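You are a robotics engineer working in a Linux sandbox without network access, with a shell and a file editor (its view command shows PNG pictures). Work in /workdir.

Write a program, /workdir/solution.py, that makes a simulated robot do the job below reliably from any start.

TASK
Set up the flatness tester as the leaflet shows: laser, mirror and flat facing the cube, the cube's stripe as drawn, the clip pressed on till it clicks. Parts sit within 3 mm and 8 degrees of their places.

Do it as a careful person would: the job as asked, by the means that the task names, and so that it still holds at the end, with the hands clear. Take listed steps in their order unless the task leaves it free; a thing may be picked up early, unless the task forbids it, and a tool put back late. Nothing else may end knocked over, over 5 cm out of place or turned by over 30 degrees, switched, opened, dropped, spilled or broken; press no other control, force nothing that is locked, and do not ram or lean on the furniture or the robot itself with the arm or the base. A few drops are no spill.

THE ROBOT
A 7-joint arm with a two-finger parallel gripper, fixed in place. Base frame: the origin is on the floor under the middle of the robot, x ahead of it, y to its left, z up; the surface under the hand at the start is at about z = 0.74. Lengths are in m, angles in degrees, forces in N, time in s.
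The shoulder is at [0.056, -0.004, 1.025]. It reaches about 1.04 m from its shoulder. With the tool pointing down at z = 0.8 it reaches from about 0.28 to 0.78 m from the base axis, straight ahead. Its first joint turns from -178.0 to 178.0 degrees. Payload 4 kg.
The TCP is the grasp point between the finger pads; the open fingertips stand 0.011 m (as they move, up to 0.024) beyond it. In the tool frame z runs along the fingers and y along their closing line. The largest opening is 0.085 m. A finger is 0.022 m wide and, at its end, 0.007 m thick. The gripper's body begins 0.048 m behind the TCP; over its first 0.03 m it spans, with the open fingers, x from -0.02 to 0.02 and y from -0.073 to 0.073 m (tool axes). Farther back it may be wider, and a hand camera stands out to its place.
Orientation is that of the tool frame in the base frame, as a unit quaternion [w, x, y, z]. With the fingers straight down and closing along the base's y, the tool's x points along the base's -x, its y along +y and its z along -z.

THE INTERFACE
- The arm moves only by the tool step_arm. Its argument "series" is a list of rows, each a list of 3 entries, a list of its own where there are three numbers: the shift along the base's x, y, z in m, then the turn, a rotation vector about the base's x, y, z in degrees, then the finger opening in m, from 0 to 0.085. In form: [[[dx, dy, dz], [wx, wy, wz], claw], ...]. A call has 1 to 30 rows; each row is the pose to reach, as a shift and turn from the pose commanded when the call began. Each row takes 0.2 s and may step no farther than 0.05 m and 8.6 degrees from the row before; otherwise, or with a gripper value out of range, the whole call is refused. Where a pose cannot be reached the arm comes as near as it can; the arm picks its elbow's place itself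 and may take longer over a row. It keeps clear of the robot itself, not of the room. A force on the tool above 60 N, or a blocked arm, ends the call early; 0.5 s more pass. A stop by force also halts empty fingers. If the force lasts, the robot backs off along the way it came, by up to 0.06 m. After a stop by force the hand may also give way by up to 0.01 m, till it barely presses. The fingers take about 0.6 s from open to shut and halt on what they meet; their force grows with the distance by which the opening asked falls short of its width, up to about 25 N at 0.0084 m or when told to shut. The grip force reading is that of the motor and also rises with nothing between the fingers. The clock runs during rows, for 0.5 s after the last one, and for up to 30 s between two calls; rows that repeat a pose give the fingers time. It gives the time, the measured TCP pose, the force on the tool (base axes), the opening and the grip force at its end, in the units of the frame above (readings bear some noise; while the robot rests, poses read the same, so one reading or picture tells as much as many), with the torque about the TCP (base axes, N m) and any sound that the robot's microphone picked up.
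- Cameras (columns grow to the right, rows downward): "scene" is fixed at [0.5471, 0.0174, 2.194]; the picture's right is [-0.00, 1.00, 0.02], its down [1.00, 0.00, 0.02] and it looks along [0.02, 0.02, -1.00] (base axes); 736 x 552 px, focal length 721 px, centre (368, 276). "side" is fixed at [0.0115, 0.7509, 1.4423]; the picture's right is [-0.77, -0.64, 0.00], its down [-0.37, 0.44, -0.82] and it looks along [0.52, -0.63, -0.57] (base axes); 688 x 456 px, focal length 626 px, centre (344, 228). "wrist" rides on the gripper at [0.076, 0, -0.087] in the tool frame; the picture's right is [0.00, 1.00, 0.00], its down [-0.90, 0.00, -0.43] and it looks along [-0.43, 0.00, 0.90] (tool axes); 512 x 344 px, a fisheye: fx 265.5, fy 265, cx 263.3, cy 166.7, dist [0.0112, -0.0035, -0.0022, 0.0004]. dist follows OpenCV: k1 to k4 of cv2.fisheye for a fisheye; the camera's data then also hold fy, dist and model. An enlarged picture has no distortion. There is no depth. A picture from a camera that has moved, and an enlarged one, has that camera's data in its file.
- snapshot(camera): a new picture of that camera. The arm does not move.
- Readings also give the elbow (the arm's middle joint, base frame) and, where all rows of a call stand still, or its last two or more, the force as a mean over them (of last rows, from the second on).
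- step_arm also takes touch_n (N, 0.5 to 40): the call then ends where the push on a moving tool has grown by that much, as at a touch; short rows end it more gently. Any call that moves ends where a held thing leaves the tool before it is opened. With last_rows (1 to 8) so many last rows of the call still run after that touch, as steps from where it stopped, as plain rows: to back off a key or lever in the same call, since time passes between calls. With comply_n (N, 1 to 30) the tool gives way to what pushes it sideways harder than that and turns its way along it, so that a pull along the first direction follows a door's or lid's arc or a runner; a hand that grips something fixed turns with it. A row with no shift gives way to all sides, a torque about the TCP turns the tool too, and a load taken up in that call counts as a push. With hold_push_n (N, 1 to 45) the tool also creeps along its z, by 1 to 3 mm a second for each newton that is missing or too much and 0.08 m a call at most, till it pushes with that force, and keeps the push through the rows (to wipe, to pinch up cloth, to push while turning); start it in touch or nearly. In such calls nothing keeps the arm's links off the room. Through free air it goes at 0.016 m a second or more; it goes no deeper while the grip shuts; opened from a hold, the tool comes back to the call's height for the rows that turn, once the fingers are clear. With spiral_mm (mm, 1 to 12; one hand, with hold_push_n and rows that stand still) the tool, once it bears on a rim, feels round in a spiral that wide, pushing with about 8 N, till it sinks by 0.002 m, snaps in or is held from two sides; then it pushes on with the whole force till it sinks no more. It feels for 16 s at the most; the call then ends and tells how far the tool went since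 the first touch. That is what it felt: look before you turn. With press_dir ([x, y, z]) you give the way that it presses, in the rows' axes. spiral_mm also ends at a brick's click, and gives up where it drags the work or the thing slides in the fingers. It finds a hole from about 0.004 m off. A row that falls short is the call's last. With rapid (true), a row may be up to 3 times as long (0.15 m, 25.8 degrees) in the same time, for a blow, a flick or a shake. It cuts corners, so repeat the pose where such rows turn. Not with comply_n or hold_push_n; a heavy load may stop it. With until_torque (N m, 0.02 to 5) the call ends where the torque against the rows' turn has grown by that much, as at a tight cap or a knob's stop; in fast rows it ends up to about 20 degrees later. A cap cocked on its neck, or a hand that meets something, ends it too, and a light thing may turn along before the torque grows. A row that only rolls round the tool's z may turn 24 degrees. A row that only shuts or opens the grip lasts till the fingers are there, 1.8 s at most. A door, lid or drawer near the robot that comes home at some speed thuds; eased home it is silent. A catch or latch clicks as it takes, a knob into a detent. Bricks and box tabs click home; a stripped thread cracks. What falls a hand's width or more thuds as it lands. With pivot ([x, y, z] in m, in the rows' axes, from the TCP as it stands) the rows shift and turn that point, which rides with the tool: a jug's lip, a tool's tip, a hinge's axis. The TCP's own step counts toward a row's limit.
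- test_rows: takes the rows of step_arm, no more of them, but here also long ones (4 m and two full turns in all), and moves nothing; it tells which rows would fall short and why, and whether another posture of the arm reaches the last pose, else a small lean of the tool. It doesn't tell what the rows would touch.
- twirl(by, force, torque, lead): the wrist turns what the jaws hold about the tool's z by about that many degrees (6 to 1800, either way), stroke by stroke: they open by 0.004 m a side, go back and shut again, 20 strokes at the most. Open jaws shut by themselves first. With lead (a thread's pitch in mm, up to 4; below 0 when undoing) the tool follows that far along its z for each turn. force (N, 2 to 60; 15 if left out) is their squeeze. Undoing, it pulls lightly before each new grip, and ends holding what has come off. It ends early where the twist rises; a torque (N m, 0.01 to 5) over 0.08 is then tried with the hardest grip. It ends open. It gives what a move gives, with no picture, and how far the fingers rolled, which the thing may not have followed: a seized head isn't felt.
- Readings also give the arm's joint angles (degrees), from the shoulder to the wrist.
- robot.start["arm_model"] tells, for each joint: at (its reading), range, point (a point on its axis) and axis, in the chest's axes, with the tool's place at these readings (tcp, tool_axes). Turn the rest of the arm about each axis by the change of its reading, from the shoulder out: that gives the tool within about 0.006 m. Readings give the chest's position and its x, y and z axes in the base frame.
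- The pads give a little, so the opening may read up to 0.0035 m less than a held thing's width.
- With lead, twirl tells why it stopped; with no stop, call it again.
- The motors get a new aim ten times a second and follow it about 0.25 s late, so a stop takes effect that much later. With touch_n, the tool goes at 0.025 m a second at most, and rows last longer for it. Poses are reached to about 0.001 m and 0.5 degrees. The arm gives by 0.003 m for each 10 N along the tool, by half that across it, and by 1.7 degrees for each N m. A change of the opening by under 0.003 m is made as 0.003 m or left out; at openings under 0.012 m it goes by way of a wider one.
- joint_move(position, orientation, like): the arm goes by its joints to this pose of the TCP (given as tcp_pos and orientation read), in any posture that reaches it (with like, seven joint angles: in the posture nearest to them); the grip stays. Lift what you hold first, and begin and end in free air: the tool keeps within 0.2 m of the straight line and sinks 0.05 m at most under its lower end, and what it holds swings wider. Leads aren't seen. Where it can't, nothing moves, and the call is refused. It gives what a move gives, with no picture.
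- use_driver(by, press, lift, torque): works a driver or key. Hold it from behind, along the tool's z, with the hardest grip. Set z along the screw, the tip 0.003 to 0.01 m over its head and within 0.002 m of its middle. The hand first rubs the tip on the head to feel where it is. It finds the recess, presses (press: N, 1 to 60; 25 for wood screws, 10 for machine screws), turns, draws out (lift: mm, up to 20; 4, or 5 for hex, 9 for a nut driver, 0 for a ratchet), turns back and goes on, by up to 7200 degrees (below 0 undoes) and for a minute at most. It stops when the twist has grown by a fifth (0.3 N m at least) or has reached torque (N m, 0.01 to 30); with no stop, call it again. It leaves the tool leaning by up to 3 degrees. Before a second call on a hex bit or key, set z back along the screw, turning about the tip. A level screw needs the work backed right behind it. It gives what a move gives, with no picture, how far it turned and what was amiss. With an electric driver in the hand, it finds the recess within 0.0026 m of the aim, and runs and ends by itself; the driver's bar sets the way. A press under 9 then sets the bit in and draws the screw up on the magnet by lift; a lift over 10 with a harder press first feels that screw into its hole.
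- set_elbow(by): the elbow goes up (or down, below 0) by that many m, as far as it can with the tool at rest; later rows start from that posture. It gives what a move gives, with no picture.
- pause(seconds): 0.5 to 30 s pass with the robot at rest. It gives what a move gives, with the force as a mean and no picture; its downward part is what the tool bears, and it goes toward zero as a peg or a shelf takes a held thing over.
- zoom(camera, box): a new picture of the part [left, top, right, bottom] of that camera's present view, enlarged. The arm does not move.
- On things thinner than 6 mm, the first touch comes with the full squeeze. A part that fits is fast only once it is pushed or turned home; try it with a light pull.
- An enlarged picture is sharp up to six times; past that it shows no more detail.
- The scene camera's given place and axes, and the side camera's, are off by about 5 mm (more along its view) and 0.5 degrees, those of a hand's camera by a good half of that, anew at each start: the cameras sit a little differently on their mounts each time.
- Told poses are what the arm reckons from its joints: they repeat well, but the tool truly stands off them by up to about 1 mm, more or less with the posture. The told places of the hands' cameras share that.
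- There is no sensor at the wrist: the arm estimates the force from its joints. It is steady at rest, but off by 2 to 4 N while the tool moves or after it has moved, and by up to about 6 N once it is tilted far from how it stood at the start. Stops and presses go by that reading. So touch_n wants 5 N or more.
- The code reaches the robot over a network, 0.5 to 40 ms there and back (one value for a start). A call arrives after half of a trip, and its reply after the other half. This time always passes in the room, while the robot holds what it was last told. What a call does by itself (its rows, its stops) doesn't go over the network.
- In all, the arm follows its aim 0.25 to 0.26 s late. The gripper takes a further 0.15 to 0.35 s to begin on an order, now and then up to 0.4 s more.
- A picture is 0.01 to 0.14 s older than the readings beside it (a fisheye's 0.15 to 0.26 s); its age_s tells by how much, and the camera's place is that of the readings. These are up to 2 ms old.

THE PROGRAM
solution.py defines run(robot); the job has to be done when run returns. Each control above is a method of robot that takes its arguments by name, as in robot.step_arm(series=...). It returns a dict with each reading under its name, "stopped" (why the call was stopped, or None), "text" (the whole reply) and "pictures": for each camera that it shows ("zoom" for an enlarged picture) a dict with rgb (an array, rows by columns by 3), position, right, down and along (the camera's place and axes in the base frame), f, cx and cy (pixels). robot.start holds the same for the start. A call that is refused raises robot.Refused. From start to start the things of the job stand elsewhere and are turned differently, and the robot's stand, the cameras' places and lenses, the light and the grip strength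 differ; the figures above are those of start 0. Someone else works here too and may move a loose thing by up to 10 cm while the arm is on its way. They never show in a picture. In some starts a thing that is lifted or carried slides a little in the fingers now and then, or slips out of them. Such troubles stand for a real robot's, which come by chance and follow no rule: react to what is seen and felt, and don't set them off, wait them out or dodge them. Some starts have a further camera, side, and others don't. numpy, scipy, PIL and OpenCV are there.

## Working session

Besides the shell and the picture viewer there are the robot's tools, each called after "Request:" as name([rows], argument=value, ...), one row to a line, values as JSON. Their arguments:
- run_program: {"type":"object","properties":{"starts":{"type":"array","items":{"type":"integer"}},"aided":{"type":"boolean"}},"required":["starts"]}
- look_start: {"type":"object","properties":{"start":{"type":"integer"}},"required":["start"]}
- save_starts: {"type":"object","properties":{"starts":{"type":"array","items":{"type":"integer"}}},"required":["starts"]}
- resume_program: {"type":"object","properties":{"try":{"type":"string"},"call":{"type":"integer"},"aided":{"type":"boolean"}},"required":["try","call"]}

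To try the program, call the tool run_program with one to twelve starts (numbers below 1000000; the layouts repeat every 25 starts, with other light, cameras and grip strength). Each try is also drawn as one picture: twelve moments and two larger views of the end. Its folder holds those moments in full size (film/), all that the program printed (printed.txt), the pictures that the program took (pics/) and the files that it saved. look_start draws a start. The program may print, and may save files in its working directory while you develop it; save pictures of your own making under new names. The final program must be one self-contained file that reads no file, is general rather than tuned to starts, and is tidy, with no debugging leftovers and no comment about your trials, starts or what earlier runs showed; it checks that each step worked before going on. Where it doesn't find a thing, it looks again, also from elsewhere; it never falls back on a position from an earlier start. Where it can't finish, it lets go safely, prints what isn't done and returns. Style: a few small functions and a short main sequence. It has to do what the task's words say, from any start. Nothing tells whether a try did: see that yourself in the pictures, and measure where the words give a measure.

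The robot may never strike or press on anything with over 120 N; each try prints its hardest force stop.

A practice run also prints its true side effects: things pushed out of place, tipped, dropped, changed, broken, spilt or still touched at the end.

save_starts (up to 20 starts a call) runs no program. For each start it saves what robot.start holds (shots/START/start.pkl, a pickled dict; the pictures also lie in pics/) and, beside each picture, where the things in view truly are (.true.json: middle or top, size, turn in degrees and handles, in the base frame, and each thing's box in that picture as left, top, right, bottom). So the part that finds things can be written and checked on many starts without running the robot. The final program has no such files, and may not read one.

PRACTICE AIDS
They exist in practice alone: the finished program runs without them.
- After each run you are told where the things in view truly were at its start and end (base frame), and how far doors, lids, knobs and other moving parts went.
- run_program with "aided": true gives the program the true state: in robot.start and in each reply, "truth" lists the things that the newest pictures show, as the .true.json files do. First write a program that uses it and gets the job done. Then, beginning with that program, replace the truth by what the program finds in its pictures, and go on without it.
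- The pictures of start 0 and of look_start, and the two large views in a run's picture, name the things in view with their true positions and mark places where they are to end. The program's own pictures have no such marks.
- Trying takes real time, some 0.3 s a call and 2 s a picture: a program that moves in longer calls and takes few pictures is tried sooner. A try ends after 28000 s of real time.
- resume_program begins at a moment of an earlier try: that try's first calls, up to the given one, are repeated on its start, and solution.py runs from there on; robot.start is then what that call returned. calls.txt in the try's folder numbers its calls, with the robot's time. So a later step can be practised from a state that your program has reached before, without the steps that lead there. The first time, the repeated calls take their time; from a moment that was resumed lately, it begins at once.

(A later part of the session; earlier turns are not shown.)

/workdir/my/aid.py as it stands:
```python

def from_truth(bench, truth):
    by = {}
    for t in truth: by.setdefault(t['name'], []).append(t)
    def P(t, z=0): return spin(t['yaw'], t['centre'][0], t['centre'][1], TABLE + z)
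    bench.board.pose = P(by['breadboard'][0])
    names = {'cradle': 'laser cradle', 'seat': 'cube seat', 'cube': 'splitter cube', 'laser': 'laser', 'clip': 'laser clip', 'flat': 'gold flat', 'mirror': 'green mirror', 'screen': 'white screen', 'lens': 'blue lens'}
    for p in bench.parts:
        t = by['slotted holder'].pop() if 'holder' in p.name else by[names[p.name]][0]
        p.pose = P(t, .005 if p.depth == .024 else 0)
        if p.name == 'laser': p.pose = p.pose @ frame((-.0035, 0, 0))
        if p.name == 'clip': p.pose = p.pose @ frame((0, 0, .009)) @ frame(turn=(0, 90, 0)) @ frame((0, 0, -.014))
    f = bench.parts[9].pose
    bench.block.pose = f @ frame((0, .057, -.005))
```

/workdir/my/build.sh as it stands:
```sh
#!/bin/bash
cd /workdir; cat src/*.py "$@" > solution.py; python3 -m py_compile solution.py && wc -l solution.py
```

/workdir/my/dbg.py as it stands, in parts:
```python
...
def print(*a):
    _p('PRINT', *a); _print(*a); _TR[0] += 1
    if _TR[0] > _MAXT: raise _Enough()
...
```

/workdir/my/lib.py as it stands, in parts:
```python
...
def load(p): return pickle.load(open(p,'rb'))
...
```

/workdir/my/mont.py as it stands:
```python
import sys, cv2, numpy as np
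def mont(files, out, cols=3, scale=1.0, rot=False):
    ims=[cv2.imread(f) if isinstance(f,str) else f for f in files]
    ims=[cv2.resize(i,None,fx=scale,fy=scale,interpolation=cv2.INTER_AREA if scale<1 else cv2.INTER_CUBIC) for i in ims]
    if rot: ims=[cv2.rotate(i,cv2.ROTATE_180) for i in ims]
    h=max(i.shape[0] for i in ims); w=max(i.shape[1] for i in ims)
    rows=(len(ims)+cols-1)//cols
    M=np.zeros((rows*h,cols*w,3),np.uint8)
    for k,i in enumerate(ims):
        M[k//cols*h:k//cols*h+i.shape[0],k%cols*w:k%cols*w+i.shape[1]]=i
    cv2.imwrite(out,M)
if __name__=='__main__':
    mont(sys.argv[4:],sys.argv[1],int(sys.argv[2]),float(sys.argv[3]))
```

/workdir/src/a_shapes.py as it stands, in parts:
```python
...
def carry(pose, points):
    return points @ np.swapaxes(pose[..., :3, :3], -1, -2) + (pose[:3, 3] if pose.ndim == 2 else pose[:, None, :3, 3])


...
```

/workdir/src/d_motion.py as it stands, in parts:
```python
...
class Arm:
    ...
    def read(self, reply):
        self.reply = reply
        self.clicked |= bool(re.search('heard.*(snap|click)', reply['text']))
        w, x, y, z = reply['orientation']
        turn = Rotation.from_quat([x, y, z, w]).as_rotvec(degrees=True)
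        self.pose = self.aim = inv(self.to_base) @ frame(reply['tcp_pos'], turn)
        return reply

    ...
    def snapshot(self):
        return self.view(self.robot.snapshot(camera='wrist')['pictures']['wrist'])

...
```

View /workdir/my/m1.png

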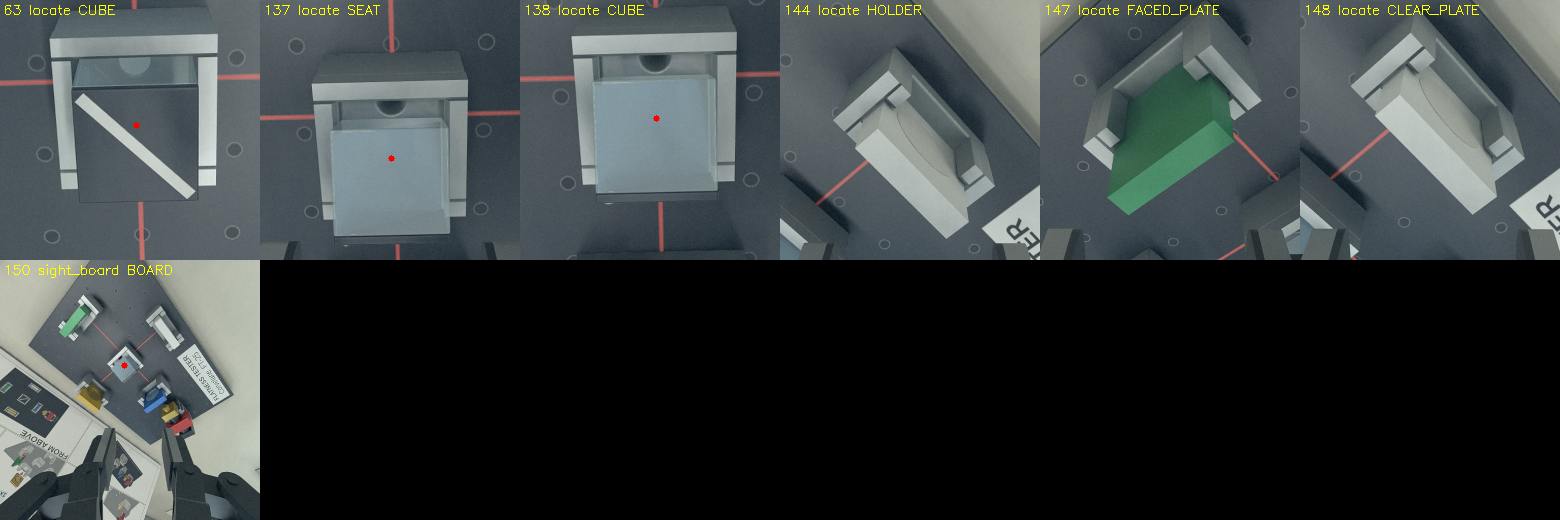

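```bash
cd /workdir; ls runs/029_start72/film | head -40; sed -n 291,426p runs/029_start72/log.txt | grep 'mv\|INSTALL\|PRESS' | cut -c1-150 | sed 's/J \[[^]]*\]//; s/  */ /g'
```

```text
00_0s.png
01_26s.png
02_54s.png
03_108s.png
04_140s.png
05_240s.png
06_317s.png
07_405s.png
08_499s.png
09_616s.png
10_769s.png
11_922s.png
[ 752] mv2 [684.7 182.2 812.8] [-69 10 0] e [-0. -0.3 -1. ] 0.1 F [-0.1, 0.5, 0.1] w34.9 t496 
[ 754] mv3 [684.8 182.4 837. ] [-69 10 0] e [ 0. -0. -0.5] 0.1 F [-0.1, 0.8, 0.5] w34.9 t497 
[ 755] mv4 [680.1 192.5 863.7] [-70 0 0] e [-0.2 0.6 0.7] 0.0 F [-0.1, 0.5, 1.4] w34.9 t498 
[ 758] INSTALL clip
[ 780] mv16 [440.5 111.7 788.4] [-153 -5 0] e [-0.1 -0.5 -0.3] 0.2 F [-0.9, 0.6, 1.7] w48.7 t514 
[ 783] mv2 [440.2 113.3 788.6] [-153 -5 0] e [0.3 0.6 0.2] 0.2 F [-1.0, 0.1, 1.7] w48.7 t515 
[ 785] mv5 [440.6 112.7 768.1] [-153 -5 0] e [ 0.7 0. -0.7] 0.2 F [0.1, 1.1, 1.6] w48.7 t517 {'touch_n': 10}
[ 787] mv2 [440.6 112.7 768. ] [-153 -5 0] e [ 0.5 0. -0.6] 0.1 F [0.1, 1.1, 1.6] w38.9 t519 
[ 789] mv3 [439.8 112.1 788.2] [-153 -5 0] e [-0.4 -0.5 -0.2] 0.1 F [0.0, 0.6, 0.7] w38.9 t520 
[ 795] mv15 [484.5 123.5 793.9] [120 -5 0] e [-0.4 -0.2 -0.2] 0.3 F [-0.7, -0.7, 0.7] w38.9 t523 
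[ 800] mv4 [485.1 123.7 789.6] [120 -5 0] e [ 0.2 -0.2 0.5] 0.4 F [-0.4, 0.6, -0.1] w38.9 t526 
[ 805] mv9 [485. 124.5 767.9] [120 -5 0] e [0.1 0.6 0.8] 0.3 F [-0.2, 0.9, 2.6] w38.9 t528 {'touch_n': 8} 
[ 806] mv2 [484.8 124.4 766.7] [120 -5 0] e [-0.2 0.3 -0.7] 0.2 F [-0.3, 0.7, 0.3] w50.4 t529 
[ 808] mv3 [484.7 124.2 791. ] [120 -5 0] e [-0.2 0. -0.2] 0.2 F [0.2, 0.8, 0.7] w50.4 t530 
[ 809] mv4 [478. 136.4 824.5] [120 0 0] e [ 0. -0. 0.5] 0.3 F [-0.2, 1.3, 0.5] w50.4 t532 
[ 835] mv28 [471.9 147.4 788.9] [-60 -45 0] e [ 0.1 -0.1 0.2] 0.3 F [2.2, 1.4, 1.8] w50.4 t549 
[ 837] mv2 [472.5 145.6 788.6] [-61 -46 0] e [-0.2 -0.1 -0.3] 0.2 F [3.2, 1.2, 2.2] w50.4 t551 
[ 839] mv6 [472.6 145.4 767.4] [-61 -46 0] e [-0.1 -0.2 0.4] 0.2 F [3.2, 1.1, 2.2] w50.4 t552 {'touch_n': 10} 
[ 841] mv2 [472.7 145.4 767.6] [-60 -45 -1] e [ 0.1 -0.2 0.5] 0.5 F [2.8, 1.4, 2.2] w38.9 t554 
[ 843] mv3 [472.7 145.7 786.4] [-60 -45 -1] e [-0. 0.2 -0.9] 0.3 F [2.6, 1.5, 1.5] w38.9 t555 
[ 852] mv29 [622.7 207.1 860.9] [154 0 0] e [-0.3 0.8 -0.2] 0.1 F [0.1, 0.5, -0.4] w38.9 t561 
[ 857] mv14 [668.1 224.1 854.6] [111 45 0] e [ 0. -0.4 0. ] 0.2 F [1.0, 1.0, 2.4] w38.9 t564 
[ 861] mv3 [666.8 223.4 832.4] [111 45 0] e [-0.5 -0.3 -0.1] 0.2 F [1.3, 1.0, 2.6] w38.9 t566 
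[ 865] mv10 [667.3 223.9 814.3] [111 45 0] e [-0. 0.1 -0.4] 0.4 F [2.0, 0.6, 2.8] w38.9 t569 {'touch_n': 8} 
[ 866] mv2 [667.3 223.9 814.4] [112 45 0] e [-0. 0.1 -0.2] 0.4 F [1.9, 0.6, 2.9] w50.0 t570 
[ 867] mv3 [667.3 223.9 838.8] [112 45 0] e [-0. 0.1 0.3] 0.2 F [2.4, 0.5, 2.8] w50.0 t571 
[ 869] mv9 [670.6 217.3 865.1] [110 0 0] e [ 0.3 -0.1 0.5] 0.2 F [-0.5, 1.5, 1.0] w50.0 t573 
[ 870] PRESS clip
[ 872] mv2 [670.5 217.3 864.9] [110 0 0] e [ 0.1 -0.1 0.1] 0.3 F [-0.5, 1.5, 1.2] w0.0 t575 
[ 873] mv4 [673.7 207.4 839.8] [105 0 0] e [-0.2 -0.1 -0.4] 0.2 F [0.0, 0.9, 1.4] w0.0 t577 
[ 876] mv9 [674.7 207.8 829.3] [105 0 0] e [0.8 0.4 4.1] 0.2 F [-1.3, 1.7, 7.0] w0.0 t579 {'touch_n': 6} 
[ 878] mv2 [674.9 208. 829.2] [105 0 0] e [0.2 0.1 2.9] 0.4 F [-1.9, 1.6, 10.6] w0.0 t580 
[ 879] mv2 [675. 208. 829.1] [105 0 0] e [0.3 0.1 5.8] 0.5 F [-1.6, 2.1, 14.1] w0.0 t581 
[ 882] mv2 [674.9 207.5 828.3] [105 0 0] e [ 0.2 -0.4 8. ] 0.5 F [-3.0, 3.9, 17.4] w0.0 t582 ['heard: snap']
[ 885] mv5 [673.7 207. 853.8] [105 0 0] e [-0.2 -0.4 -4.4] 0.1 F [0.0, 1.2, 1.0] w0.0 t583 
[ 887] mv2 [673.6 207.1 853.8] [105 0 0] e [-0.2 0.1 0. ] 0.1 F [0.3, 1.1, 0.8] w84.8 t585 
[ 888] mv3 [671.4 219.3 865.4] [100 0 0] e [-0.5 0. 0.4] 0.5 F [-0.8, 0.6, 0.2] w84.8 t586 
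[ 889] INSTALL flat holder
[ 894] mv15 [ 515.3 -224.6 804.5] [123 10 0] e [-0.5 0.2 0.3] 0.3 F [1.0, 1.5, 1.3] w58.0 t591 
[ 897] mv2 [ 516.7 -223.9 804.7] [123 10 0] e [-0.1 0.5 0.2] 0.2 F [0.6, 1.5, 0.9] w58.0 t592 
[ 899] mv8 [ 516.3 -224.1 773.4] [123 10 0] e [-0.5 0.3 -0.1] 0.3 F [0.5, 0.5, 0.5] w58.0 t594 {'touch_n': 10}
[ 902] mv2 [ 516.7 -224.4 773.9] [123 10 0] e [ 0.1 -0.2 0.4] 0.3 F [0.1, 0.5, 0.9] w48.1 t596 
[ 903] mv3 [ 516.4 -224.2 793.4] [123 10 0] e [-0.2 0.1 -0.2] 0.2 F [-0.3, 0.2, 0.4] w48.1 t597 
[ 909] mv15 [782.6 111.4 824.5] [-159 10 0] e [-0.4 0.1 -0.3] 0.3 F [0.2, 0.3, 0.7] w48.1 t601 
[ 914] mv2 [783.5 111.4 816.2] [-159 10 0] e [0.4 0.1 0.4] 0.2 F [0.0, 0.8, 1.3] w48.1 t603 
[ 918] mv8 [783.5 111.6 804.9] [-159 10 -1] e [0.3 0.2 2.6] 0.4 F [1.2, 0.9, 3.5] w48.1 t605 {'touch_n': 8} 
[ 920] mv2 [783.5 111.4 802.2] [-159 10 0] e [ 0.3 0. -0.9] 0.3 F [-0.1, 0.2, 0.9] w58.8 t606 
[ 921] mv3 [783.2 111.2 826.5] [-159 10 0] e [-0.1 -0.2 -0.3] 0.2 F [0.4, 0.1, 0.4] w58.8 t608 
[ 922] mv3 [762.4 104.3 842.8] [-160 10 0] e [-0.4 -0. -0.8] 0.2 F [0.9, 1.8, 0.8] w58.8 t609 
[ 924] INSTALL mirror holder
[ 926] mv10 [ 645.5 -162.2 803.1] [-145 0 0] e [-0.3 -0.6 -0.1] 0.2 F [-0.4, 1.9, 1.1] w58.8 t612 
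[ 929] mv2 [ 644.7 -161.7 803.1] [-145 1 0] e [-0.3 0.1 0. ] 0.2 F [-0.7, 1.3, 1.1] w58.8 t613 
[ 931] mv9 [ 644.9 -162. 764.8] [-145 1 0] e [-0. -0.2 -0.4] 0.1 F [-0.4, 1.3, 0.6] w58.8 t615 {'touch_n':
[ 935] mv2 [ 644.9 -162. 765. ] [-145 1 0] e [-0. -0.1 -0.1] 0.1 F [-0.4, 1.4, 0.5] w48.1 t617 
[ 937] mv3 [ 645.2 -162.2 784.9] [-145 1 0] e [ 0.3 -0.3 -0.1] 0.1 F [-0.4, 1.3, -0.1] w48.1 t618 
[ 944] mv16 [749.7 14.6 817.2] [-69 0 0] e [0.1 0.1 0.2] 0.5 F [-1.3, 0.0, -0.2] w48.1 t622 
[ 950] mv3 [751. 14.6 793.7] [-68 0 0] e [0.2 0.2 0.1] 0.3 F [-0.7, 1.1, 0.5] w48.1 t624 
[ 953] mv8 [750.9 14.3 781.1] [-68 1 0] e [ 0.1 -0.1 1. ] 0.1 F [-0.6, 1.8, 4.2] w48.1 t626 {'touch_n': 8} 
[ 956] mv2 [750.8 14.4 780.1] [-68 1 0] e [-0. -0. -0.3] 0.1 F [-0.1, 1.2, 1.7] w58.8 t628 
[ 957] mv3 [750.9 14.3 804.6] [-68 1 0] e [ 0.1 -0.1 0.3] 0.2 F [-0.2, 0.2, -0.5] w58.8 t629 
[ 958] mv5 [750. 15.3 848.9] [-70 -10 0] e [-0.2 -0.3 0.1] 0.3 F [0.3, 1.5, 1.6] w58.8 t630 
[ 960] INSTALL screen holder
[ 964] mv12 [ 614.2 -306.9 803.4] [-113 0 0] e [-0.1 -0.3 0.4] 0.2 F [0.0, 0.4, 0.9] w58.8 t634 
[ 968] mv2 [ 614.4 -306.5 803.3] [-113 0 0] e [ 0.2 -0.1 -0.1] 0.2 F [0.2, 0.6, 1.1] w58.8 t635 
[ 970] mv9 [ 614.6 -306. 764.8] [-113 0 0] e [ 0.4 0.5 -0.4] 0.1 F [0.1, 1.7, 1.0] w58.8 t638 {'touch_n': 
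[ 973] mv2 [ 613.8 -305.8 764.3] [-113 0 0] e [-0.5 0.5 -0.8] 0.2 F [-0.6, 1.6, 0.6] w48.1 t639 
[ 975] mv3 [ 614.3 -305.9 785.2] [-113 0 0] e [0.1 0.3 0.3] 0.1 F [0.2, 0.6, 0.4] w48.1 t641 
[ 980] mv12 [657.2 61.7 817.9] [-158 0 0] e [-0.3 0.1 0. ] 0.3 F [-0.1, 0.7, 0.5] w48.1 t644 
[ 987] mv3 [657.5 60.7 792.9] [-159 0 0] e [ 0.1 -0.1 0.4] 0.3 F [-1.5, 0.8, -0.6] w48.1 t646 
[ 991] mv8 [657.5 61.3 780.1] [-159 0 0] e [0.1 0.6 1.1] 0.3 F [-1.3, 0.8, 2.1] w48.1 t648 {'touch_n': 8} 
[ 993] mv2 [657.1 61.1 779. ] [-159 0 0] e [-0.4 0.1 -0.4] 0.2 F [-1.6, 0.8, 0.1] w58.8 t649 
[ 994] mv3 [656.8 61. 802.7] [-159 0 0] e [-0.5 0.1 -0.5] 0.2 F [-1.1, 0.8, 0.3] w58.8 t650 
[ 996] mv4 [645. 56. 847.1] [-160 0 0] e [ 0.1 -0.4 -0.6] 0.3 F [-0.5, 0.4, 1.9] w58.8 t652 
```

View /workdir/runs/029_start72/film.png

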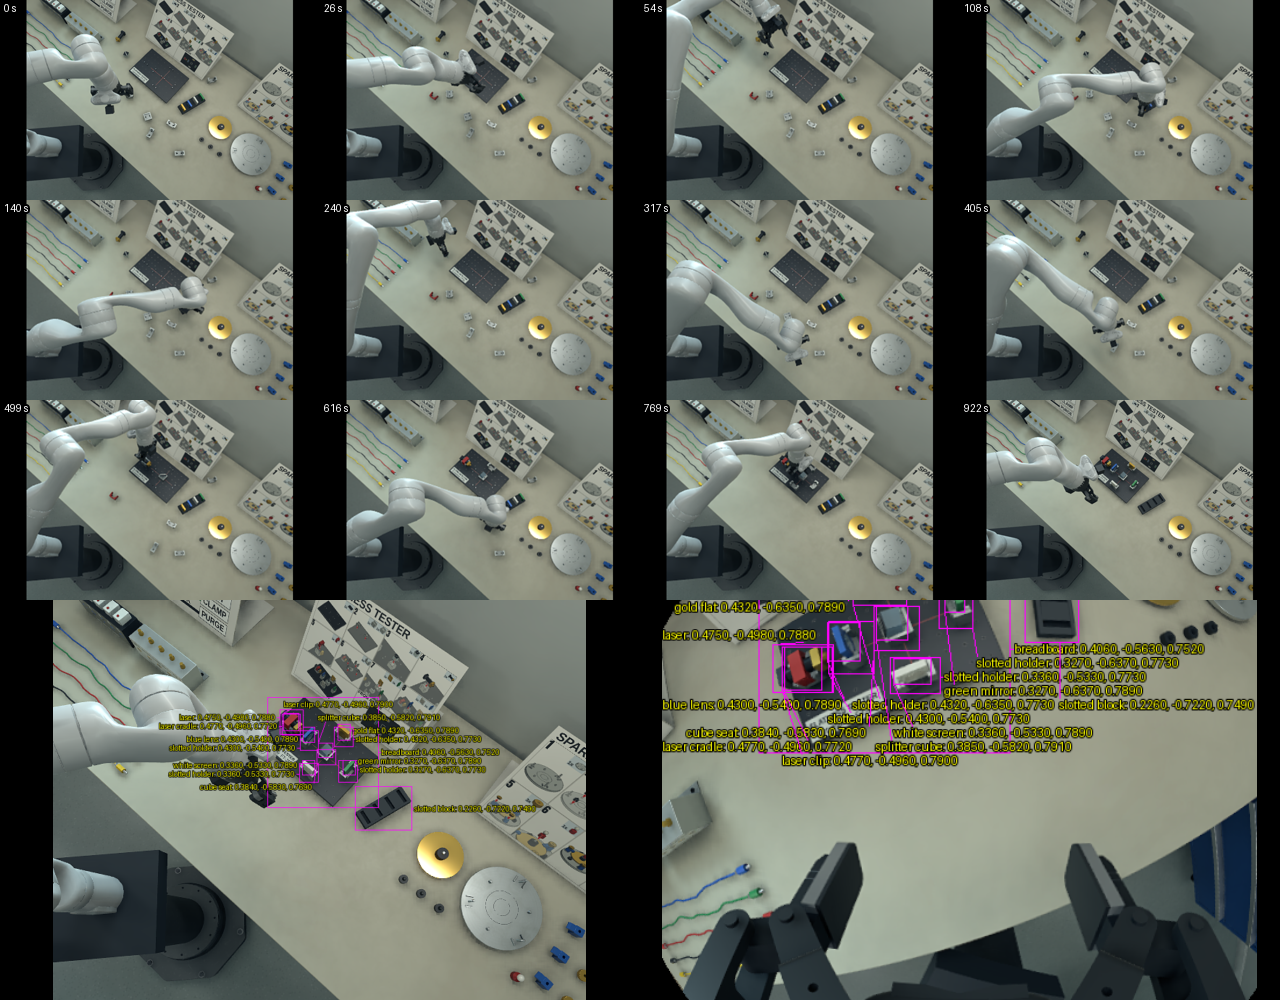

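```bash
cd /workdir; python3 - <<'E'
import cv2,glob,numpy as np
fs=sorted(glob.glob('/workdir/runs/029_start72/film/*'))[8:]
ims=[]
for f in fs:
    im=cv2.imread(f); h,w=im.shape[:2]; print(f,w,h)
    cx,cy=int(w*(326-53)/533),int(h*152/400); r=int(w*.085)
    ims.append(cv2.resize(im[cy-r:cy+r,cx-r:cx+r],(390,390),interpolation=cv2.INTER_CUBIC))
cv2.imwrite('/workdir/my/m1.png',np.hstack(ims))
E
sed -n 448,598p runs/029_start72/log.txt | grep 'mv\|INSTALL\|PRESS\|held' | cut -c1-150 | sed 's/J \[[^]]*\]//; s/  */ /g; s/^\[[ 0-9]*\]//; s/e \[[^]]*\]//' | awk 'NR>20'
```

```text
/workdir/runs/029_start72/film/08_499s.png 640 400
/workdir/runs/029_start72/film/09_616s.png 640 400
/workdir/runs/029_start72/film/10_769s.png 640 400
/workdir/runs/029_start72/film/11_922s.png 640 400
 mv8 [699.5 144.8 789.7] [112 -5 0]  0.3 F [-0.7, 1.5, 2.8] w48.1 t769 {'touch_n': 8} 
 mv2 [699.4 144.9 788.2] [112 -5 0]  0.2 F [-0.2, 1.0, 0.4] w59.6 t770 
 mv3 [699. 144.8 811.9] [112 -5 0]  0.1 F [0.0, 0.4, -0.1] w59.6 t771 
 mv4 [694.4 157.2 847.4] [110 0 0]  0.3 F [0.1, 1.4, 0.7] w59.6 t773 
 INSTALL flat
 mv14 [ 731.2 -115. 823.7] [-176 10 0]  0.3 F [0.3, 1.1, 0.8] w45.6 t777 
 mv2 [ 731.1 -115.5 823.8] [-176 10 0]  0.2 F [0.0, 0.9, 0.6] w45.6 t778 
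 mv7 [ 730.7 -115.5 797.6] [-176 10 0]  0.3 F [0.2, 1.9, 0.7] w45.6 t780 {'touch_n': 
 mv2 [ 730.9 -115.2 797.8] [-176 10 0]  0.2 F [0.2, 1.6, 0.8] w35.9 t782 
 mv3 [ 730.6 -115.1 818. ] [-176 10 0]  0.2 F [0.4, 0.4, -0.5] w35.9 t783 
 mv9 [782.2 111.7 871.3] [-158 10 0]  0.5 F [0.7, 1.4, 0.3] w35.9 t786 
 -> held Tru [ 89.8 -0.1 170.2]
 mv3 [782.4 111.1 846.8] [-159 10 0]  0.5 F [0.3, 0.9, 0.3] w35.9 t787 
 mv16 [782.4 110.7 818.9] [-159 10 0]  0.3 F [-0.6, 1.1, 1.3] w35.9 t791 {'touch_n': 8
 mv2 [782.5 110.7 818.5] [-159 9 0]  0.4 F [-0.3, 1.4, 0.3] w46.8 t793 
 mv3 [782.6 111. 842.5] [-159 9 0]  0.3 F [-0.1, 1.2, 0.9] w46.8 t794 
 mv4 [763.5 104.5 860.1] [-160 10 0]  0.2 F [-0.4, 0.9, 0.7] w46.8 t795 
 INSTALL mirror
 mv9 [ 847. -106.3 824.2] [-176 20 0]  0.3 F [0.4, 1.4, 0.6] w46.8 t798 
 mv2 [ 846.6 -105. 824.2] [-176 20 0]  0.4 F [-0.7, 1.4, 0.5] w46.8 t799 
 mv7 [ 846.7 -105.3 798.9] [-176 20 0]  0.4 F [0.0, 1.3, 1.2] w46.8 t801 {'touch_n': 
 mv2 [ 846.7 -105.7 799. ] [-176 20 0]  0.1 F [0.7, 1.6, 0.6] w35.9 t803 
 mv3 [ 846.9 -105.4 818.4] [-175 20 0]  0.2 F [-0.1, 0.3, 0.7] w35.9 t804 
 mv13 [750.4 17. 873.1] [112 20 0]  0.3 F [0.8, 0.7, 0.5] w35.9 t807 
 -> held Tru [ 90. 0.1 159.7]
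 mv3 [748.8 18.5 847. ] [112 20 0]  0.1 F [0.6, 0.2, 0.4] w35.9 t809 
 mv16 [749.1 19. 819.7] [112 20 0]  0.1 F [-0.2, 1.6, 4.2] w35.9 t812 {'touch_n': 8} 
 mv2 [749.1 19.1 817.5] [112 20 0]  0.1 F [0.3, 0.6, 1.9] w46.8 t813 
 mv3 [749.1 19.1 842.4] [112 20 0]  0.2 F [-0.6, 0.5, 1.8] w46.8 t815 
 mv6 [746.8 25.9 863.7] [110 0 0]  0.2 F [0.4, 0.7, 0.7] w46.8 t816 
 INSTALL screen
 mv14 [ 812. -108.9 824.1] [-176 16 0]  0.2 F [-0.2, 0.9, 0.8] w46.8 t821 
 mv2 [ 812.3 -108.2 823.8] [-176 15 0]  0.3 F [-0.7, 0.7, 0.2] w46.8 t822 
 mv7 [ 812.1 -108.4 796.7] [-176 15 0]  0.3 F [0.9, 1.0, 0.9] w46.8 t824 {'touch_n': 
 mv2 [ 811.8 -108.4 796.7] [-176 15 0]  0.3 F [0.5, 0.6, 0.8] w35.9 t826 
 mv3 [ 811.8 -108.4 817.3] [-176 15 0]  0.2 F [1.0, 0.6, 0.1] w35.9 t827 
 mv10 [657.3 62.9 869.3] [-158 15 0]  0.3 F [0.4, 0.2, -0.8] w35.9 t830 
 -> held Tru [ 90. -0. 165.2]
 mv3 [658.5 62.9 848.2] [-158 15 0]  0.2 F [-0.6, 0.4, 1.0] w35.9 t831 
 mv16 [658.7 63.1 841.6] [-158 15 0]  0.1 F [-0.6, 1.1, 1.1] w35.9 t833 {'touch_n': 8
 mv5 [657.9 62.4 865.3] [-158 15 0]  0.1 F [0.4, -0.4, 0.4] w35.9 t835 
 mv3 [657.9 62.3 872. ] [-158 15 0]  0.2 F [0.3, 0.5, 0.3] w35.9 t836 
 -> held Tru [ 90.2 0.1 165.1]
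 mv3 [656.7 61.2 844.7] [-159 15 0]  0.5 F [0.3, 0.2, -0.2] w35.9 t838 
 mv16 [657.2 60.9 817.1] [-159 15 0]  0.5 F [-0.7, 1.8, 3.9] w35.9 t842 {'touch_n': 8
 mv2 [657.1 60.9 817.1] [-159 15 0]  0.3 F [0.0, 0.6, 0.3] w46.8 t844 
 mv3 [656.4 61.4 839.3] [-158 15 0]  0.3 F [-0.1, -0.1, 0.8] w46.8 t845 
 mv5 [645.4 56.9 862.8] [-160 0 0]  0.0 F [0.0, 1.5, 1.5] w46.8 t846 
 INSTALL lens
 mv9 [ 771.4 -111.7 822.7] [-176 5 0]  0.3 F [0.1, 0.1, 1.1] w46.8 t849 
 mv2 [ 771.4 -111.8 821.8] [-176 5 0]  0.3 F [0.3, 0.1, 1.3] w46.8 t851 
 mv7 [ 771.2 -111.6 795. ] [-176 5 0]  0.2 F [0.4, 0.5, 1.9] w46.8 t853 {'touch_n': 
 mv2 [ 771.1 -111.8 795.1] [-176 5 0]  0.1 F [0.5, 0.6, 1.9] w35.9 t854 
 mv3 [ 771.1 -111.7 814.9] [-176 5 0]  0.1 F [0.5, -0.1, 0.6] w35.9 t856 
 mv20 [698.3 148.8 868.4] [112 5 0]  0.2 F [-0.6, 1.3, 1.3] w35.9 t860 
 -> held Tru [ -90.1 -0. -174.9]
 mv3 [697.9 148.6 846.4] [112 5 0]  0.4 F [0.6, 0.6, 0.3] w35.9 t862 
 mv16 [697.6 149. 823.1] [112 5 0]  0.2 F [0.4, 0.0, 1.2] w35.9 t866 {'touch_n': 8} ['sto
 mv2 [697.6 149. 823.1] [112 5 0]  0.0 F [0.5, -0.1, 0.9] w46.8 t867 
 mv3 [697.7 149.3 847.2] [112 5 0]  0.0 F [-0.1, 0.6, 0.0] w46.8 t868 
 mv3 [695.2 157.5 862.9] [110 0 0]  0.2 F [-0.1, 1.3, 0.5] w46.8 t869 
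```

View /workdir/my/m1.png

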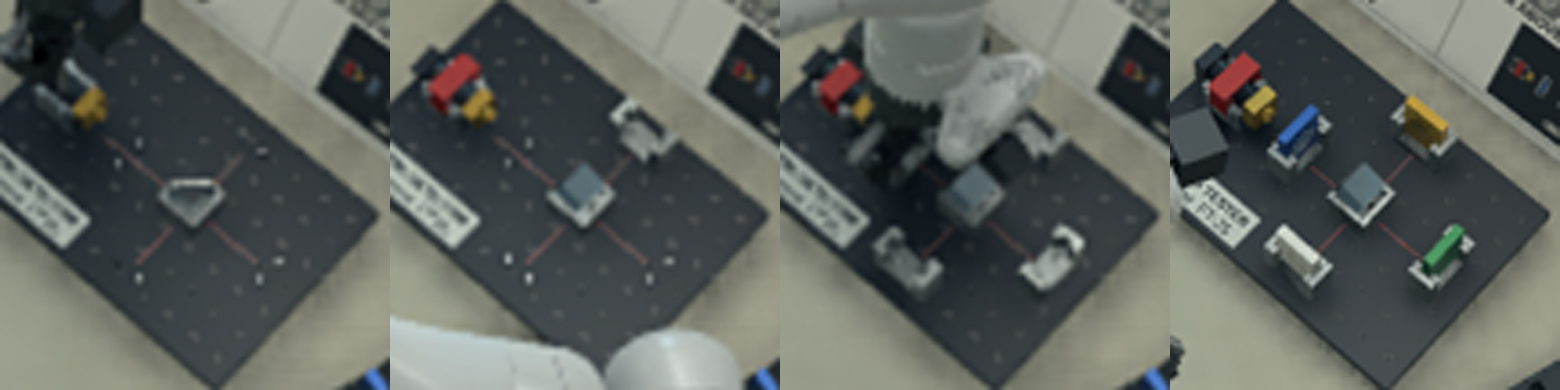

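```bash
cd /workdir; awk 'NR<4' runs/029_start72/calls.txt | cut -c1-300; grep -n '' runs/029_start72/calls.txt | sed -n 205,262p | cut -c1-140; sed -n 355,378p runs/029_start72/log.txt | grep 'fit\|held' | cut -c1-200
```

```text
1 0.9 s step_arm
2 1.9 s step_arm
3 6.9 s step_arm
205:205 519.2 s step_arm
206:206 520.3 s step_arm
207:207 523.9 s step_arm
208:208 523.9 s zoom
209:209 526.0 s step_arm
210:210 528.3 s step_arm
211:211 529.6 s step_arm
212:212 530.8 s step_arm
213:213 532.1 s step_arm
214:214 532.2 s zoom
215:215 549.9 s step_arm
216:216 549.9 s zoom
217:217 551.0 s step_arm
218:218 552.7 s step_arm
219:219 554.0 s step_arm
220:220 555.1 s step_arm
221:221 561.6 s step_arm
222:222 564.9 s step_arm
223:223 564.9 s zoom
224:224 566.8 s step_arm
225:225 569.3 s step_arm
226:226 570.4 s step_arm
227:227 571.5 s step_arm
228:228 573.9 s step_arm
229:229 573.9 s zoom
230:230 575.7 s step_arm
231:231 577.1 s step_arm
232:232 579.4 s step_arm
233:233 580.4 s step_arm
234:234 581.3 s step_arm
235:235 582.2 s step_arm
236:236 583.7 s step_arm
237:237 585.5 s step_arm
238:238 586.6 s step_arm
239:239 586.6 s zoom
240:240 591.5 s step_arm
241:241 591.5 s zoom
242:242 592.8 s step_arm
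243:243 594.9 s step_arm
244:244 596.7 s step_arm
245:245 597.8 s step_arm
246:246 601.4 s step_arm
247:247 601.4 s zoom
248:248 603.4 s step_arm
249:249 605.6 s step_arm
250:250 606.9 s step_arm
251:251 608.1 s step_arm
252:252 609.3 s step_arm
253:253 609.4 s zoom
254:254 612.3 s step_arm
255:255 612.3 s zoom
256:256 613.5 s step_arm
257:257 615.9 s step_arm
258:258 617.7 s step_arm
259:259 618.8 s step_arm
260:260 622.6 s step_arm
261:261 622.6 s zoom
262:262 624.8 s step_arm
[ 896]  fit#80 locate HOLDER score 0.82/418 [ 518.4 -226.8  739.3] [-146.5    0.    -0.1] moved [1.  0.5 0.1] [-0.  -0.1  0.1]
[ 911]  fit#81 best HOLDER score 0.58/230 [-5.1  0.  48.8] [ 89.8   0.2 170.2] moved [0.8 0.2 9.8] [-0.2 -0.   0. ]
[ 911]  fit#82 best HOLDER score 0.61/244 [-5.5  0.  49.1] [ 89.8   0.2 169.1] moved [ 0.8  0.2 10.2] [-0.2 -1.1  0. ]
[ 911]  -> held True [-5.1  0.  48.8] [ 89.8   0.2 170.2]
[ 912]  fit#83 line_up BOARD_CLOSE score 0.81/262 [710.  115.2 738.9] [-68.6  -0.    0. ] moved [0.  0.3 0.2] [ 0.  -0.  -0.2]
[ 923]  fit#84 locate HOLDER score 0.86/380 [787.  113.3 755.6] [-68.8  -0.    0.2] moved [0.8 0.5 0.7] [ 0.1 -0.2 -0.2]
```

```bash
cd /workdir; cat > solution.py <<'E'
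def run(robot):
    import cv2
    p = robot.snapshot(camera='scene')['pictures']['scene']['rgb']
    cv2.imwrite('scene_now.png', p[..., ::-1])
E
cat src/b_vision.py
```

```text
# ---------------------------------------------------------------- pictures

# How far a fit may shift (m) and turn (degrees) a pose; the last two are in the tool's axes.
LYING = np.array([.02, .02, .0007, .2, .2, 20])
LOOSE = np.array([.005, .005, .005, 6, 6, 6])
SLIDING = np.array([.005, .0005, .005, .1, .1, .1])
SWIVELLING = np.array([.005, .0005, .005, .1, 4, .1])
SURE, LIKELY = .55, .36                              # the agreement asked of a new find, and of a thing that stayed put
CLEARLY = 25                                         # the lead in evidence that settles a choice between poses
COLOURS = {'gold': (.45, .37, .18), 'green': (.21, .48, .31), 'blue': (.17, .31, .52), 'red': (.5, .26, .24),
           'white': (.32, .345, .335)}


def camera_pose(picture):
    axes = np.array([picture['right'], picture['down'], picture['along']]).T
    return frame(picture['position'], Rotation.from_matrix(axes).as_rotvec(degrees=True))


class View:
    """A picture with the pose of its camera and the (shape, pose) pairs that are always in its way."""

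    def __init__(self, picture, pose, blinds=()):
        self.picture, self.pose, self.eye, self.rgb = picture, pose, pose[:3, 3], picture['rgb']
        self.blinds, self.slopes = blinds, None

    def project(self, points):
        lens, seen = self.picture, (points - self.eye) @ self.pose[:3, :3]
        if 'dist' in lens:
            angle = np.arctan2(norm(seen[..., :2], axis=-1, keepdims=True), seen[..., 2:])
            bend = 1 + sum(k * angle ** (2 * i + 2) for i, k in enumerate(lens['dist']))
            flat = unit(seen[..., :2]) * angle * bend
        else:
            flat = seen[..., :2] / np.maximum(seen[..., 2:], 1e-3)
        return flat * (lens['f'], lens.get('fy', lens['f'])) + (lens['cx'] - .5, lens['cy'] - .5)

    def rays(self, pixels):
        flat = (pixels + .5 - (self.picture['cx'], self.picture['cy'])) / self.picture['f']
        return np.concatenate([flat, np.ones_like(flat[..., :1])], -1) @ self.pose[:3, :3].T

    def shows(self, pixels, border=3):
        return np.all((pixels > border) & (pixels < np.array(self.rgb.shape[1::-1]) - border), -1)

    def pixel_size(self, point):
        return norm(point - self.eye) / self.picture['f']

    def patch(self, centre, half, pixel):
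        """An undistorted view aimed at a point, `half` metres to each side, `pixel` metres a pixel."""
        n, pose = 2 * int(half / pixel), self.pose.copy()
        pose[:3, 2] = unit(centre - self.eye)
        pose[:3, 0] = unit(np.cross(pose[:3, 1], pose[:3, 2]))
        pose[:3, 1] = np.cross(pose[:3, 2], pose[:3, 0])
        view = View({'rgb': None, 'f': norm(centre - self.eye) / pixel, 'cx': n / 2, 'cy': n / 2}, pose, self.blinds)
        source = self.project(self.eye + view.rays(np.dstack(np.mgrid[:n, :n][::-1]))).astype(np.float32)
        smooth = cv2.GaussianBlur(self.rgb, (0, 0), max(.4 * pixel / self.pixel_size(centre), .3))
        view.rgb = cv2.remap(smooth, source, None, cv2.INTER_CUBIC, borderMode=cv2.BORDER_REPLICATE)
        return view

    def gradients(self):
        if self.slopes is None:
            self.slopes = gradients(self.rgb)
        return self.slopes

    def outline(self, shape, pose, others=()):
        """The edge points in the picture: their indices, pixels and normals."""
        seen = shape.visible(pose, self.eye, [*others, *self.blinds])
        pixels = self.project(carry(pose, shape.points[seen]))
        along = self.project(carry(pose, shape.points[seen] + 1e-4 * shape.along[seen])) - pixels
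        ok = self.shows(pixels) & (norm(along, axis=1) > .25e-4 / self.pixel_size(pose[:3, 3]))
        return seen[ok], pixels[ok], unit(along[ok])[:, ::-1] * (1, -1)


def gradients(rgb):
    smooth = cv2.GaussianBlur(rgb.astype(np.float32), (0, 0), .8)
    level = 64 * np.sqrt(cv2.blur(smooth.mean(2), (21, 21)) + 6)[..., None]
    return cv2.Scharr(smooth, -1, 1, 0) / level, cv2.Scharr(smooth, -1, 0, 1) / level


def edge_field(gx, gy, faint=.08):
    """Two channels that tell the edges' direction but neither their sign nor, much, their strength."""
    xx, yy, xy = dot(gx, gx), dot(gy, gy), dot(gx, gy)
    return np.dstack([xx - yy, 2 * xy]) / (xx + yy + faint ** 2)[..., None]


def edge_offsets(view, pixels, normals, reach):
    """How far along each normal the picture's nearest clear edge lies, in pixels; nan where there is none."""
    steps, along = np.arange(-reach, reach + .1, .5), normals[:, ::-1] * (1, -1)
    if not len(pixels):
        return np.zeros(0)
    lines = [(pixels[:, None] + steps[:, None] * normals[:, None] + k * along[:, None]).astype(np.float32)
             for k in (-1.5, 0, 1.5)]
    gx, gy = (sum(cv2.remap(g, line, None, cv2.INTER_LINEAR) for line in lines) / 3 for g in view.gradients())
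    across, askew = (norm(gx * d[:, :1, None] + gy * d[:, 1:, None], axis=2) for d in (normals, along))
    before, here, after = across[:, :-2], across[:, 1:-1], across[:, 2:]
    peak = (here > before) & (here >= after) & (here > 2.5 * askew[:, 1:-1]) & (here > .07)
    merit = peak * np.sqrt(np.minimum(here, .4)) / (1 + (2 * steps[1:-1] / reach) ** 2)
    best = np.arange(len(pixels)), merit.argmax(1)
    fine = .25 * (before - after)[best] / np.minimum((before - 2 * here + after)[best], -1e-9)
    return np.where(merit[best] > 0, steps[1:-1][best[1]] + fine, np.nan)


def borne_out(view, shape, pose, others):
    """For each spot of the picture where the shape should show an edge, whether it does."""
    seen, pixels, normals = view.outline(shape, pose, others)
    pixel, to_eye = view.pixel_size(pose[:3, 3]), carry(inv(pose), view.eye) - shape.points[seen]
    bevel = (dot(to_eye, shape.n1[seen]) > 0) & (dot(to_eye, shape.n2[seen]) > 0) & ~shape.is_mark[seen]
    allowed = np.maximum(.8, (.00018 + .00015 * bevel) / pixel)
    close = abs(edge_offsets(view, pixels, normals, max(3, .0006 / pixel))) < allowed
    spots = np.unique(np.rint(pixels / max(1.5, .0008 / pixel)) @ (1, 1j), return_inverse=True)[1]
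    return np.bincount(spots, close) > 0


def agreement(view, shape, pose, others=()):
    close = borne_out(view, shape, pose, others)
    return close.sum() / (len(close) + 5)


def evidence(view, shape, pose, others=()):
    """Unlike the agreement, this grows with the length of the edges in sight, so it can rank rival poses."""
    close = borne_out(view, shape, pose, others)
    return close.sum() - .5 * (~close).sum()


def believed(score, pose, expected, point):
    return score > (LIKELY if norm(carry(pose, point) - carry(expected, point)) < .0025 else SURE)


def colour(view, shape, pose, others):
    """The name of the colour of a shape's +x half."""
    seen = shape.visible(pose, view.eye, [*others, *view.blinds])
    seen = seen[(shape.points[seen, 0] > 0) & ~shape.is_mark[seen]]
    pixels = view.project(carry(pose, shape.points[seen] - .002 * (shape.n1[seen] + shape.n2[seen])))
    columns, rows = np.rint(pixels[view.shows(pixels)]).astype(int).T
    rgb = np.median(view.rgb[rows, columns], 0) + 1. if len(rows) else np.ones(3)
    return min(COLOURS, key=lambda name: norm(rgb / rgb.sum() - COLOURS[name]))


def fit(view, shape, start, slack, others, reach):
    """Moves a pose till the shape's edges lie on the picture's."""
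    def moved(x):
        return nudged(start, x[:3] * slack[:3], x[3:] * slack[3:], shape.middle)

    x, pixel = np.zeros(6), view.pixel_size(carry(start, shape.middle))
    for span in np.geomspace(max(reach / pixel, 3), 2.5, 6):
        seen, pixels, normals = view.outline(shape, moved(x), others)
        offsets = edge_offsets(view, pixels, normals, span)
        found = np.isfinite(offsets)
        if found.sum() < 15:
            return start
        points, normals, offsets = shape.points[seen[found]], normals[found], offsets[found]
        slope = np.array([dot(view.project(carry(moved(x + d), points)) - pixels[found], normals)
                          for d in np.eye(6) * 1e-4]).T / 1e-4
        step = np.zeros(6)
        for _ in range(5):
            weight = 200 / len(points) / (span / 3) ** 2 / (1 + ((offsets - slope @ step) / (span / 5)) ** 2)
            step = np.linalg.solve(slope.T * weight @ slope + np.eye(6), slope.T * weight @ offsets - x)
        x += step
    return moved(x)


def search(view, shape, guesses, span, others=(), normal=UP, focus=None):
    """Slides each guessed pose over the plane with this normal, up to `span` (or, given two, across and down
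    the picture); gives the best matches. `focus` is the centre and radius of a piece of the shape to go by."""
    centre, radius = focus or (np.mean([carry(pose, shape.middle) for pose in guesses], 0), shape.radius)
    pixel = max(radius / (120 if focus else 42), .7 * view.pixel_size(centre))
    patch = view.patch(centre, 1.15 * radius + np.max(span) + 4 * pixel, pixel)
    field = cv2.GaussianBlur(edge_field(*patch.gradients()), (0, 0), .6)
    margin, matches = (np.ones(2) * span / pixel).astype(int), []
    for pose in guesses:
        _, pixels, normals = patch.outline(shape, pose, others)
        inner = patch.shows(pixels, margin + 1)
        cell, (nx, ny) = np.rint(pixels[inner]).astype(int) - margin, normals[inner].T
        stencil = np.zeros((*(len(field) - 2 * margin[::-1]), 2), np.float32)
        stencil[cell[:, 1], cell[:, 0]] = np.c_[nx * nx - ny * ny, 2 * nx * ny]
        scores = cv2.matchTemplate(field, stencil, cv2.TM_CCORR) / (dot(stencil, stencil).sum() + 20)
        _, score, _, where = cv2.minMaxLoc(scores)
        ray = patch.rays(patch.project(centre) + where - margin)
        hit = patch.eye + ray * dot(centre - patch.eye, normal) / dot(ray, normal)
        matches.append((score, nudged(pose, hit - centre)))
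    return sorted(matches, key=lambda match: -match[0])


def measure(view, shape, guesses, span, slack, others=(), **how):
    """The best fit from the guesses' best matches."""
    starts = [start for _, start in search(view, shape, guesses, span, others, **how)[:3]]
    reaches = (.0006, .0012) if 'focus' in how else (shape.radius / 40, shape.radius / 16)
    fits = [fit(view, shape, start, slack, others, reach) for start in starts for reach in reaches]
    return max(fits, key=lambda pose: evidence(view, shape, pose, others))


def measure_leaning(view, shape, pose, span, others):
    """The best fit when the shape may be tilted any way from this pose."""
    dice, sight = np.random.default_rng(0), unit(carry(pose, shape.middle) - view.eye)
    for spread in (16, 9, 4):
        throws = dice.normal(0, spread, (10 * spread, 4))
        guesses = [nudged(pose, sight * throw[3] / 2500, throw[:3], shape.middle) for throw in throws]
        rivals = pose, measure(view, shape, [pose, *guesses], span, LOOSE, others)
        pose = max(rivals, key=lambda rival: evidence(view, shape, rival, others))
    return pose
```

Request:
resume_program(try="029_start72", call=245)

```text
start 72: the program ran to its end; ended at 598 s after 1 calls; force stops 0; side effects: ft holder1 is still touched; picture: runs/030_start72/film.png
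truly, at the start (base frame, m): breadboard middle [0.406, -0.563, 0.752], turned -137.0 degrees; slotted holder middle [-0.022, -0.628, 0.757], turned -92.0 degrees; gold flat middle [0.201, -0.671, 0.768], turned -154.0 degrees; slotted holder middle [0.088, -0.494, 0.757], turned -32.0 degrees; blue lens middle [0.218, -0.705, 0.768], turned -154.0 degrees; slotted holder middle [0.349, -0.848, 0.757], turned 96.0 degrees; white screen middle [0.235, -0.74, 0.768], turned -154.0 degrees; slotted holder middle [0.124, -0.604, 0.757], turned -123.0 degrees; green mirror middle [0.251, -0.774, 0.768], turned -154.0 degrees; cube seat middle [0.174, -0.486, 0.753], turned -77.0 degrees; splitter cube middle [0.546, -0.388, 0.752], turned 156.0 degrees; laser cradle middle [0.304, -0.398, 0.756], turned -179.0 degrees; laser middle [0.667, -0.356, 0.752], turned 142.0 degrees; laser clip middle [0.303, -0.311, 0.749], turned 139.0 degrees; slotted block middle [0.226, -0.722, 0.749], turned -154.0 degrees
truly, at the end (base frame, m): breadboard middle [0.406, -0.563, 0.752], turned -137.0 degrees; slotted holder middle [-0.022, -0.628, 0.757], turned -92.0 degrees; gold flat middle [0.201, -0.671, 0.768], turned -154.0 degrees; slotted holder middle [0.017, -0.51, 0.777], turned -35.0 degrees; blue lens middle [0.218, -0.705, 0.768], turned -154.0 degrees; slotted holder middle [0.349, -0.848, 0.757], turned 96.0 degrees; white screen middle [0.235, -0.74, 0.768], turned -154.0 degrees; slotted holder middle [0.124, -0.604, 0.757], turned -123.0 degrees; green mirror middle [0.251, -0.774, 0.768], turned -154.0 degrees; cube seat middle [0.384, -0.583, 0.769], turned -137.0 degrees; splitter cube middle [0.384, -0.583, 0.788], turned -137.0 degrees; laser cradle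 middle [0.477, -0.496, 0.772], turned -137.0 degrees; laser middle [0.474, -0.498, 0.788], turned -137.0 degrees; laser clip middle [0.477, -0.496, 0.79], turned 43.0 degrees; disk rest middle [0.035, -0.75, 0.752], turned 45.0 degrees; disk rest middle [-0.004, -0.788, 0.752], turned 45.0 degrees
```

Request:
resume_program(try="029_start72", call=246)

```text
start 72: the program ran to its end; ended at 601 s after 1 calls; force stops 0; side effects: ft holder1 is still touched; picture: runs/031_start72/film.png
truly, at the start (base frame, m): breadboard middle [0.406, -0.563, 0.752], turned -137.0 degrees; slotted holder middle [-0.022, -0.628, 0.757], turned -92.0 degrees; gold flat middle [0.201, -0.671, 0.768], turned -154.0 degrees; slotted holder middle [0.088, -0.494, 0.757], turned -32.0 degrees; blue lens middle [0.218, -0.705, 0.768], turned -154.0 degrees; slotted holder middle [0.349, -0.848, 0.757], turned 96.0 degrees; white screen middle [0.235, -0.74, 0.768], turned -154.0 degrees; slotted holder middle [0.124, -0.604, 0.757], turned -123.0 degrees; green mirror middle [0.251, -0.774, 0.768], turned -154.0 degrees; cube seat middle [0.174, -0.486, 0.753], turned -77.0 degrees; splitter cube middle [0.546, -0.388, 0.752], turned 156.0 degrees; laser cradle middle [0.304, -0.398, 0.756], turned -179.0 degrees; laser middle [0.667, -0.356, 0.752], turned 142.0 degrees; laser clip middle [0.303, -0.311, 0.749], turned 139.0 degrees; slotted block middle [0.226, -0.722, 0.749], turned -154.0 degrees
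truly, at the end (base frame, m): breadboard middle [0.406, -0.563, 0.752], turned -137.0 degrees; slotted holder middle [-0.022, -0.628, 0.757], turned -92.0 degrees; gold flat middle [0.201, -0.671, 0.768], turned -154.0 degrees; slotted holder middle [0.431, -0.634, 0.793], turned 43.0 degrees; blue lens middle [0.218, -0.705, 0.768], turned -154.0 degrees; slotted holder middle [0.349, -0.848, 0.757], turned 96.0 degrees; white screen middle [0.235, -0.74, 0.768], turned -154.0 degrees; slotted holder middle [0.124, -0.604, 0.757], turned -123.0 degrees; green mirror middle [0.251, -0.774, 0.768], turned -154.0 degrees; cube seat middle [0.384, -0.583, 0.769], turned -137.0 degrees; splitter cube middle [0.385, -0.582, 0.791], turned -137.0 degrees; laser cradle middle [0.477, -0.496, 0.772], turned -137.0 degrees; laser middle [0.474, -0.498, 0.788], turned -137.0 degrees; laser clip middle [0.477, -0.496, 0.79], turned 43.0 degrees; leaflet middle [0.575, -0.72, 0.873], turned -136.0 degrees; slotted block middle [0.226, -0.722, 0.749], turned -154.0 degrees
```

```bash
cd /workdir; my/build.sh; cat my/lib.py | head -40; cat > my/t46.py <<'E'
__name__='x'
exec(open('/workdir/my/lib.py').read())
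import glob
runs=sorted(glob.glob('/workdir/runs/02[0-9]_*/fits.pkl'))
print(len(runs))
out=[]
for r in runs:
    F=load(r)
    for f in F:
        if f['caller']=='best':
            d=carry(f['pose'],globals()[f['name']].middle)-carry(f['start'],globals()[f['name']].middle)
            out.append((round(d[2]*1000+5.5),round(d[0]*1000-3),r.split('/')[3],f['n'],f['name'],round(f['score'],2)))
print([o for o in sorted(out,reverse=True) if o[0]>6 and o[5]>.5][::2])
E
python3 my/t46.py
```

```text
1625 solution.py
import pickle,sys,time,json,glob
exec(''.join(open(f).read() for f in sorted(glob.glob('/workdir/src/*.py'))))
np.set_printoptions(precision=2, suppress=True, linewidth=200)
def ps(P): return '%s %s' % (np.round(P[:3, 3] * 1000, 1), np.round(Rotation.from_matrix(P[:3, :3]).as_euler('ZYX', degrees=True), 2))
def load(p): return pickle.load(open(p,'rb'))
def view_of(f):
    return View(f['pic'],f['cam'],[(Shape([s*1000 for s in sol],step=50),p) for sol,p in f['blinds']])
def others_of(f): return [(globals()[n],p) for n,p in f['others'] if n]
def draw(view, shape, pose, others=(), k=1.5):
    im = cv2.resize(np.ascontiguousarray(view.rgb[..., ::-1]), None, fx=k, fy=k, interpolation=cv2.INTER_CUBIC)
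    im = np.clip(255 * (im / 255.) ** .7, 0, 255).astype(np.uint8)
    seen, px, n = view.outline(shape, pose, others)
    ok = np.abs(edge_offsets(view, px, n, 3)) < max(.8, .00025 / view.pixel_size(pose[:3, 3]))
    for p, o in zip(px, ok): cv2.circle(im, tuple(np.rint(((p + .5) * k - .5) * 16).astype(int)), 14, (0, 255, 0) if o else (0, 0, 255), -1, cv2.LINE_AA, 4)
    return im
sys.path.insert(0,'/workdir/my')
from mont import mont
def survey_of(st, told=False):
    s=load(f'/workdir/runs/012_start{st}/survey.pkl'); sh=Shape(finger_boxes(.085,.085),step=50)
    return s,[View(d['pic'],d['tool']@s['told' if told else 'mount'],[(sh,d['tool'])]) for d in s['views']]
exec(open('/workdir/my/aid.py').read())
def hm_image(H,top=.12):
    im=cv2.applyColorMap(np.clip((H-TABLE)/top*255,0,255).astype(np.uint8),cv2.COLORMAP_TURBO); return im
23
[(21, 0, '028_start47', 37, 'CRADLE', np.float64(0.85)), (16, -2, '029_start72', 82, 'HOLDER', np.float64(0.61)), (15, -5, '020_start32', 88, 'CLIP', np.float64(0.72)), (12, -2, '023_start57', 59, 'CLIP', np.float64(0.78)), (8, 0, '020_start30', 114, 'CLIP', np.float64(0.81)), (7, 0, '023_start34', 80, 'CLIP', np.float64(0.82)), (7, -3, '029_start47', 67, 'CLIP', np.float64(0.77)), (7, -17, '020_start28', 106, 'SEAT', np.float64(0.57))]
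```

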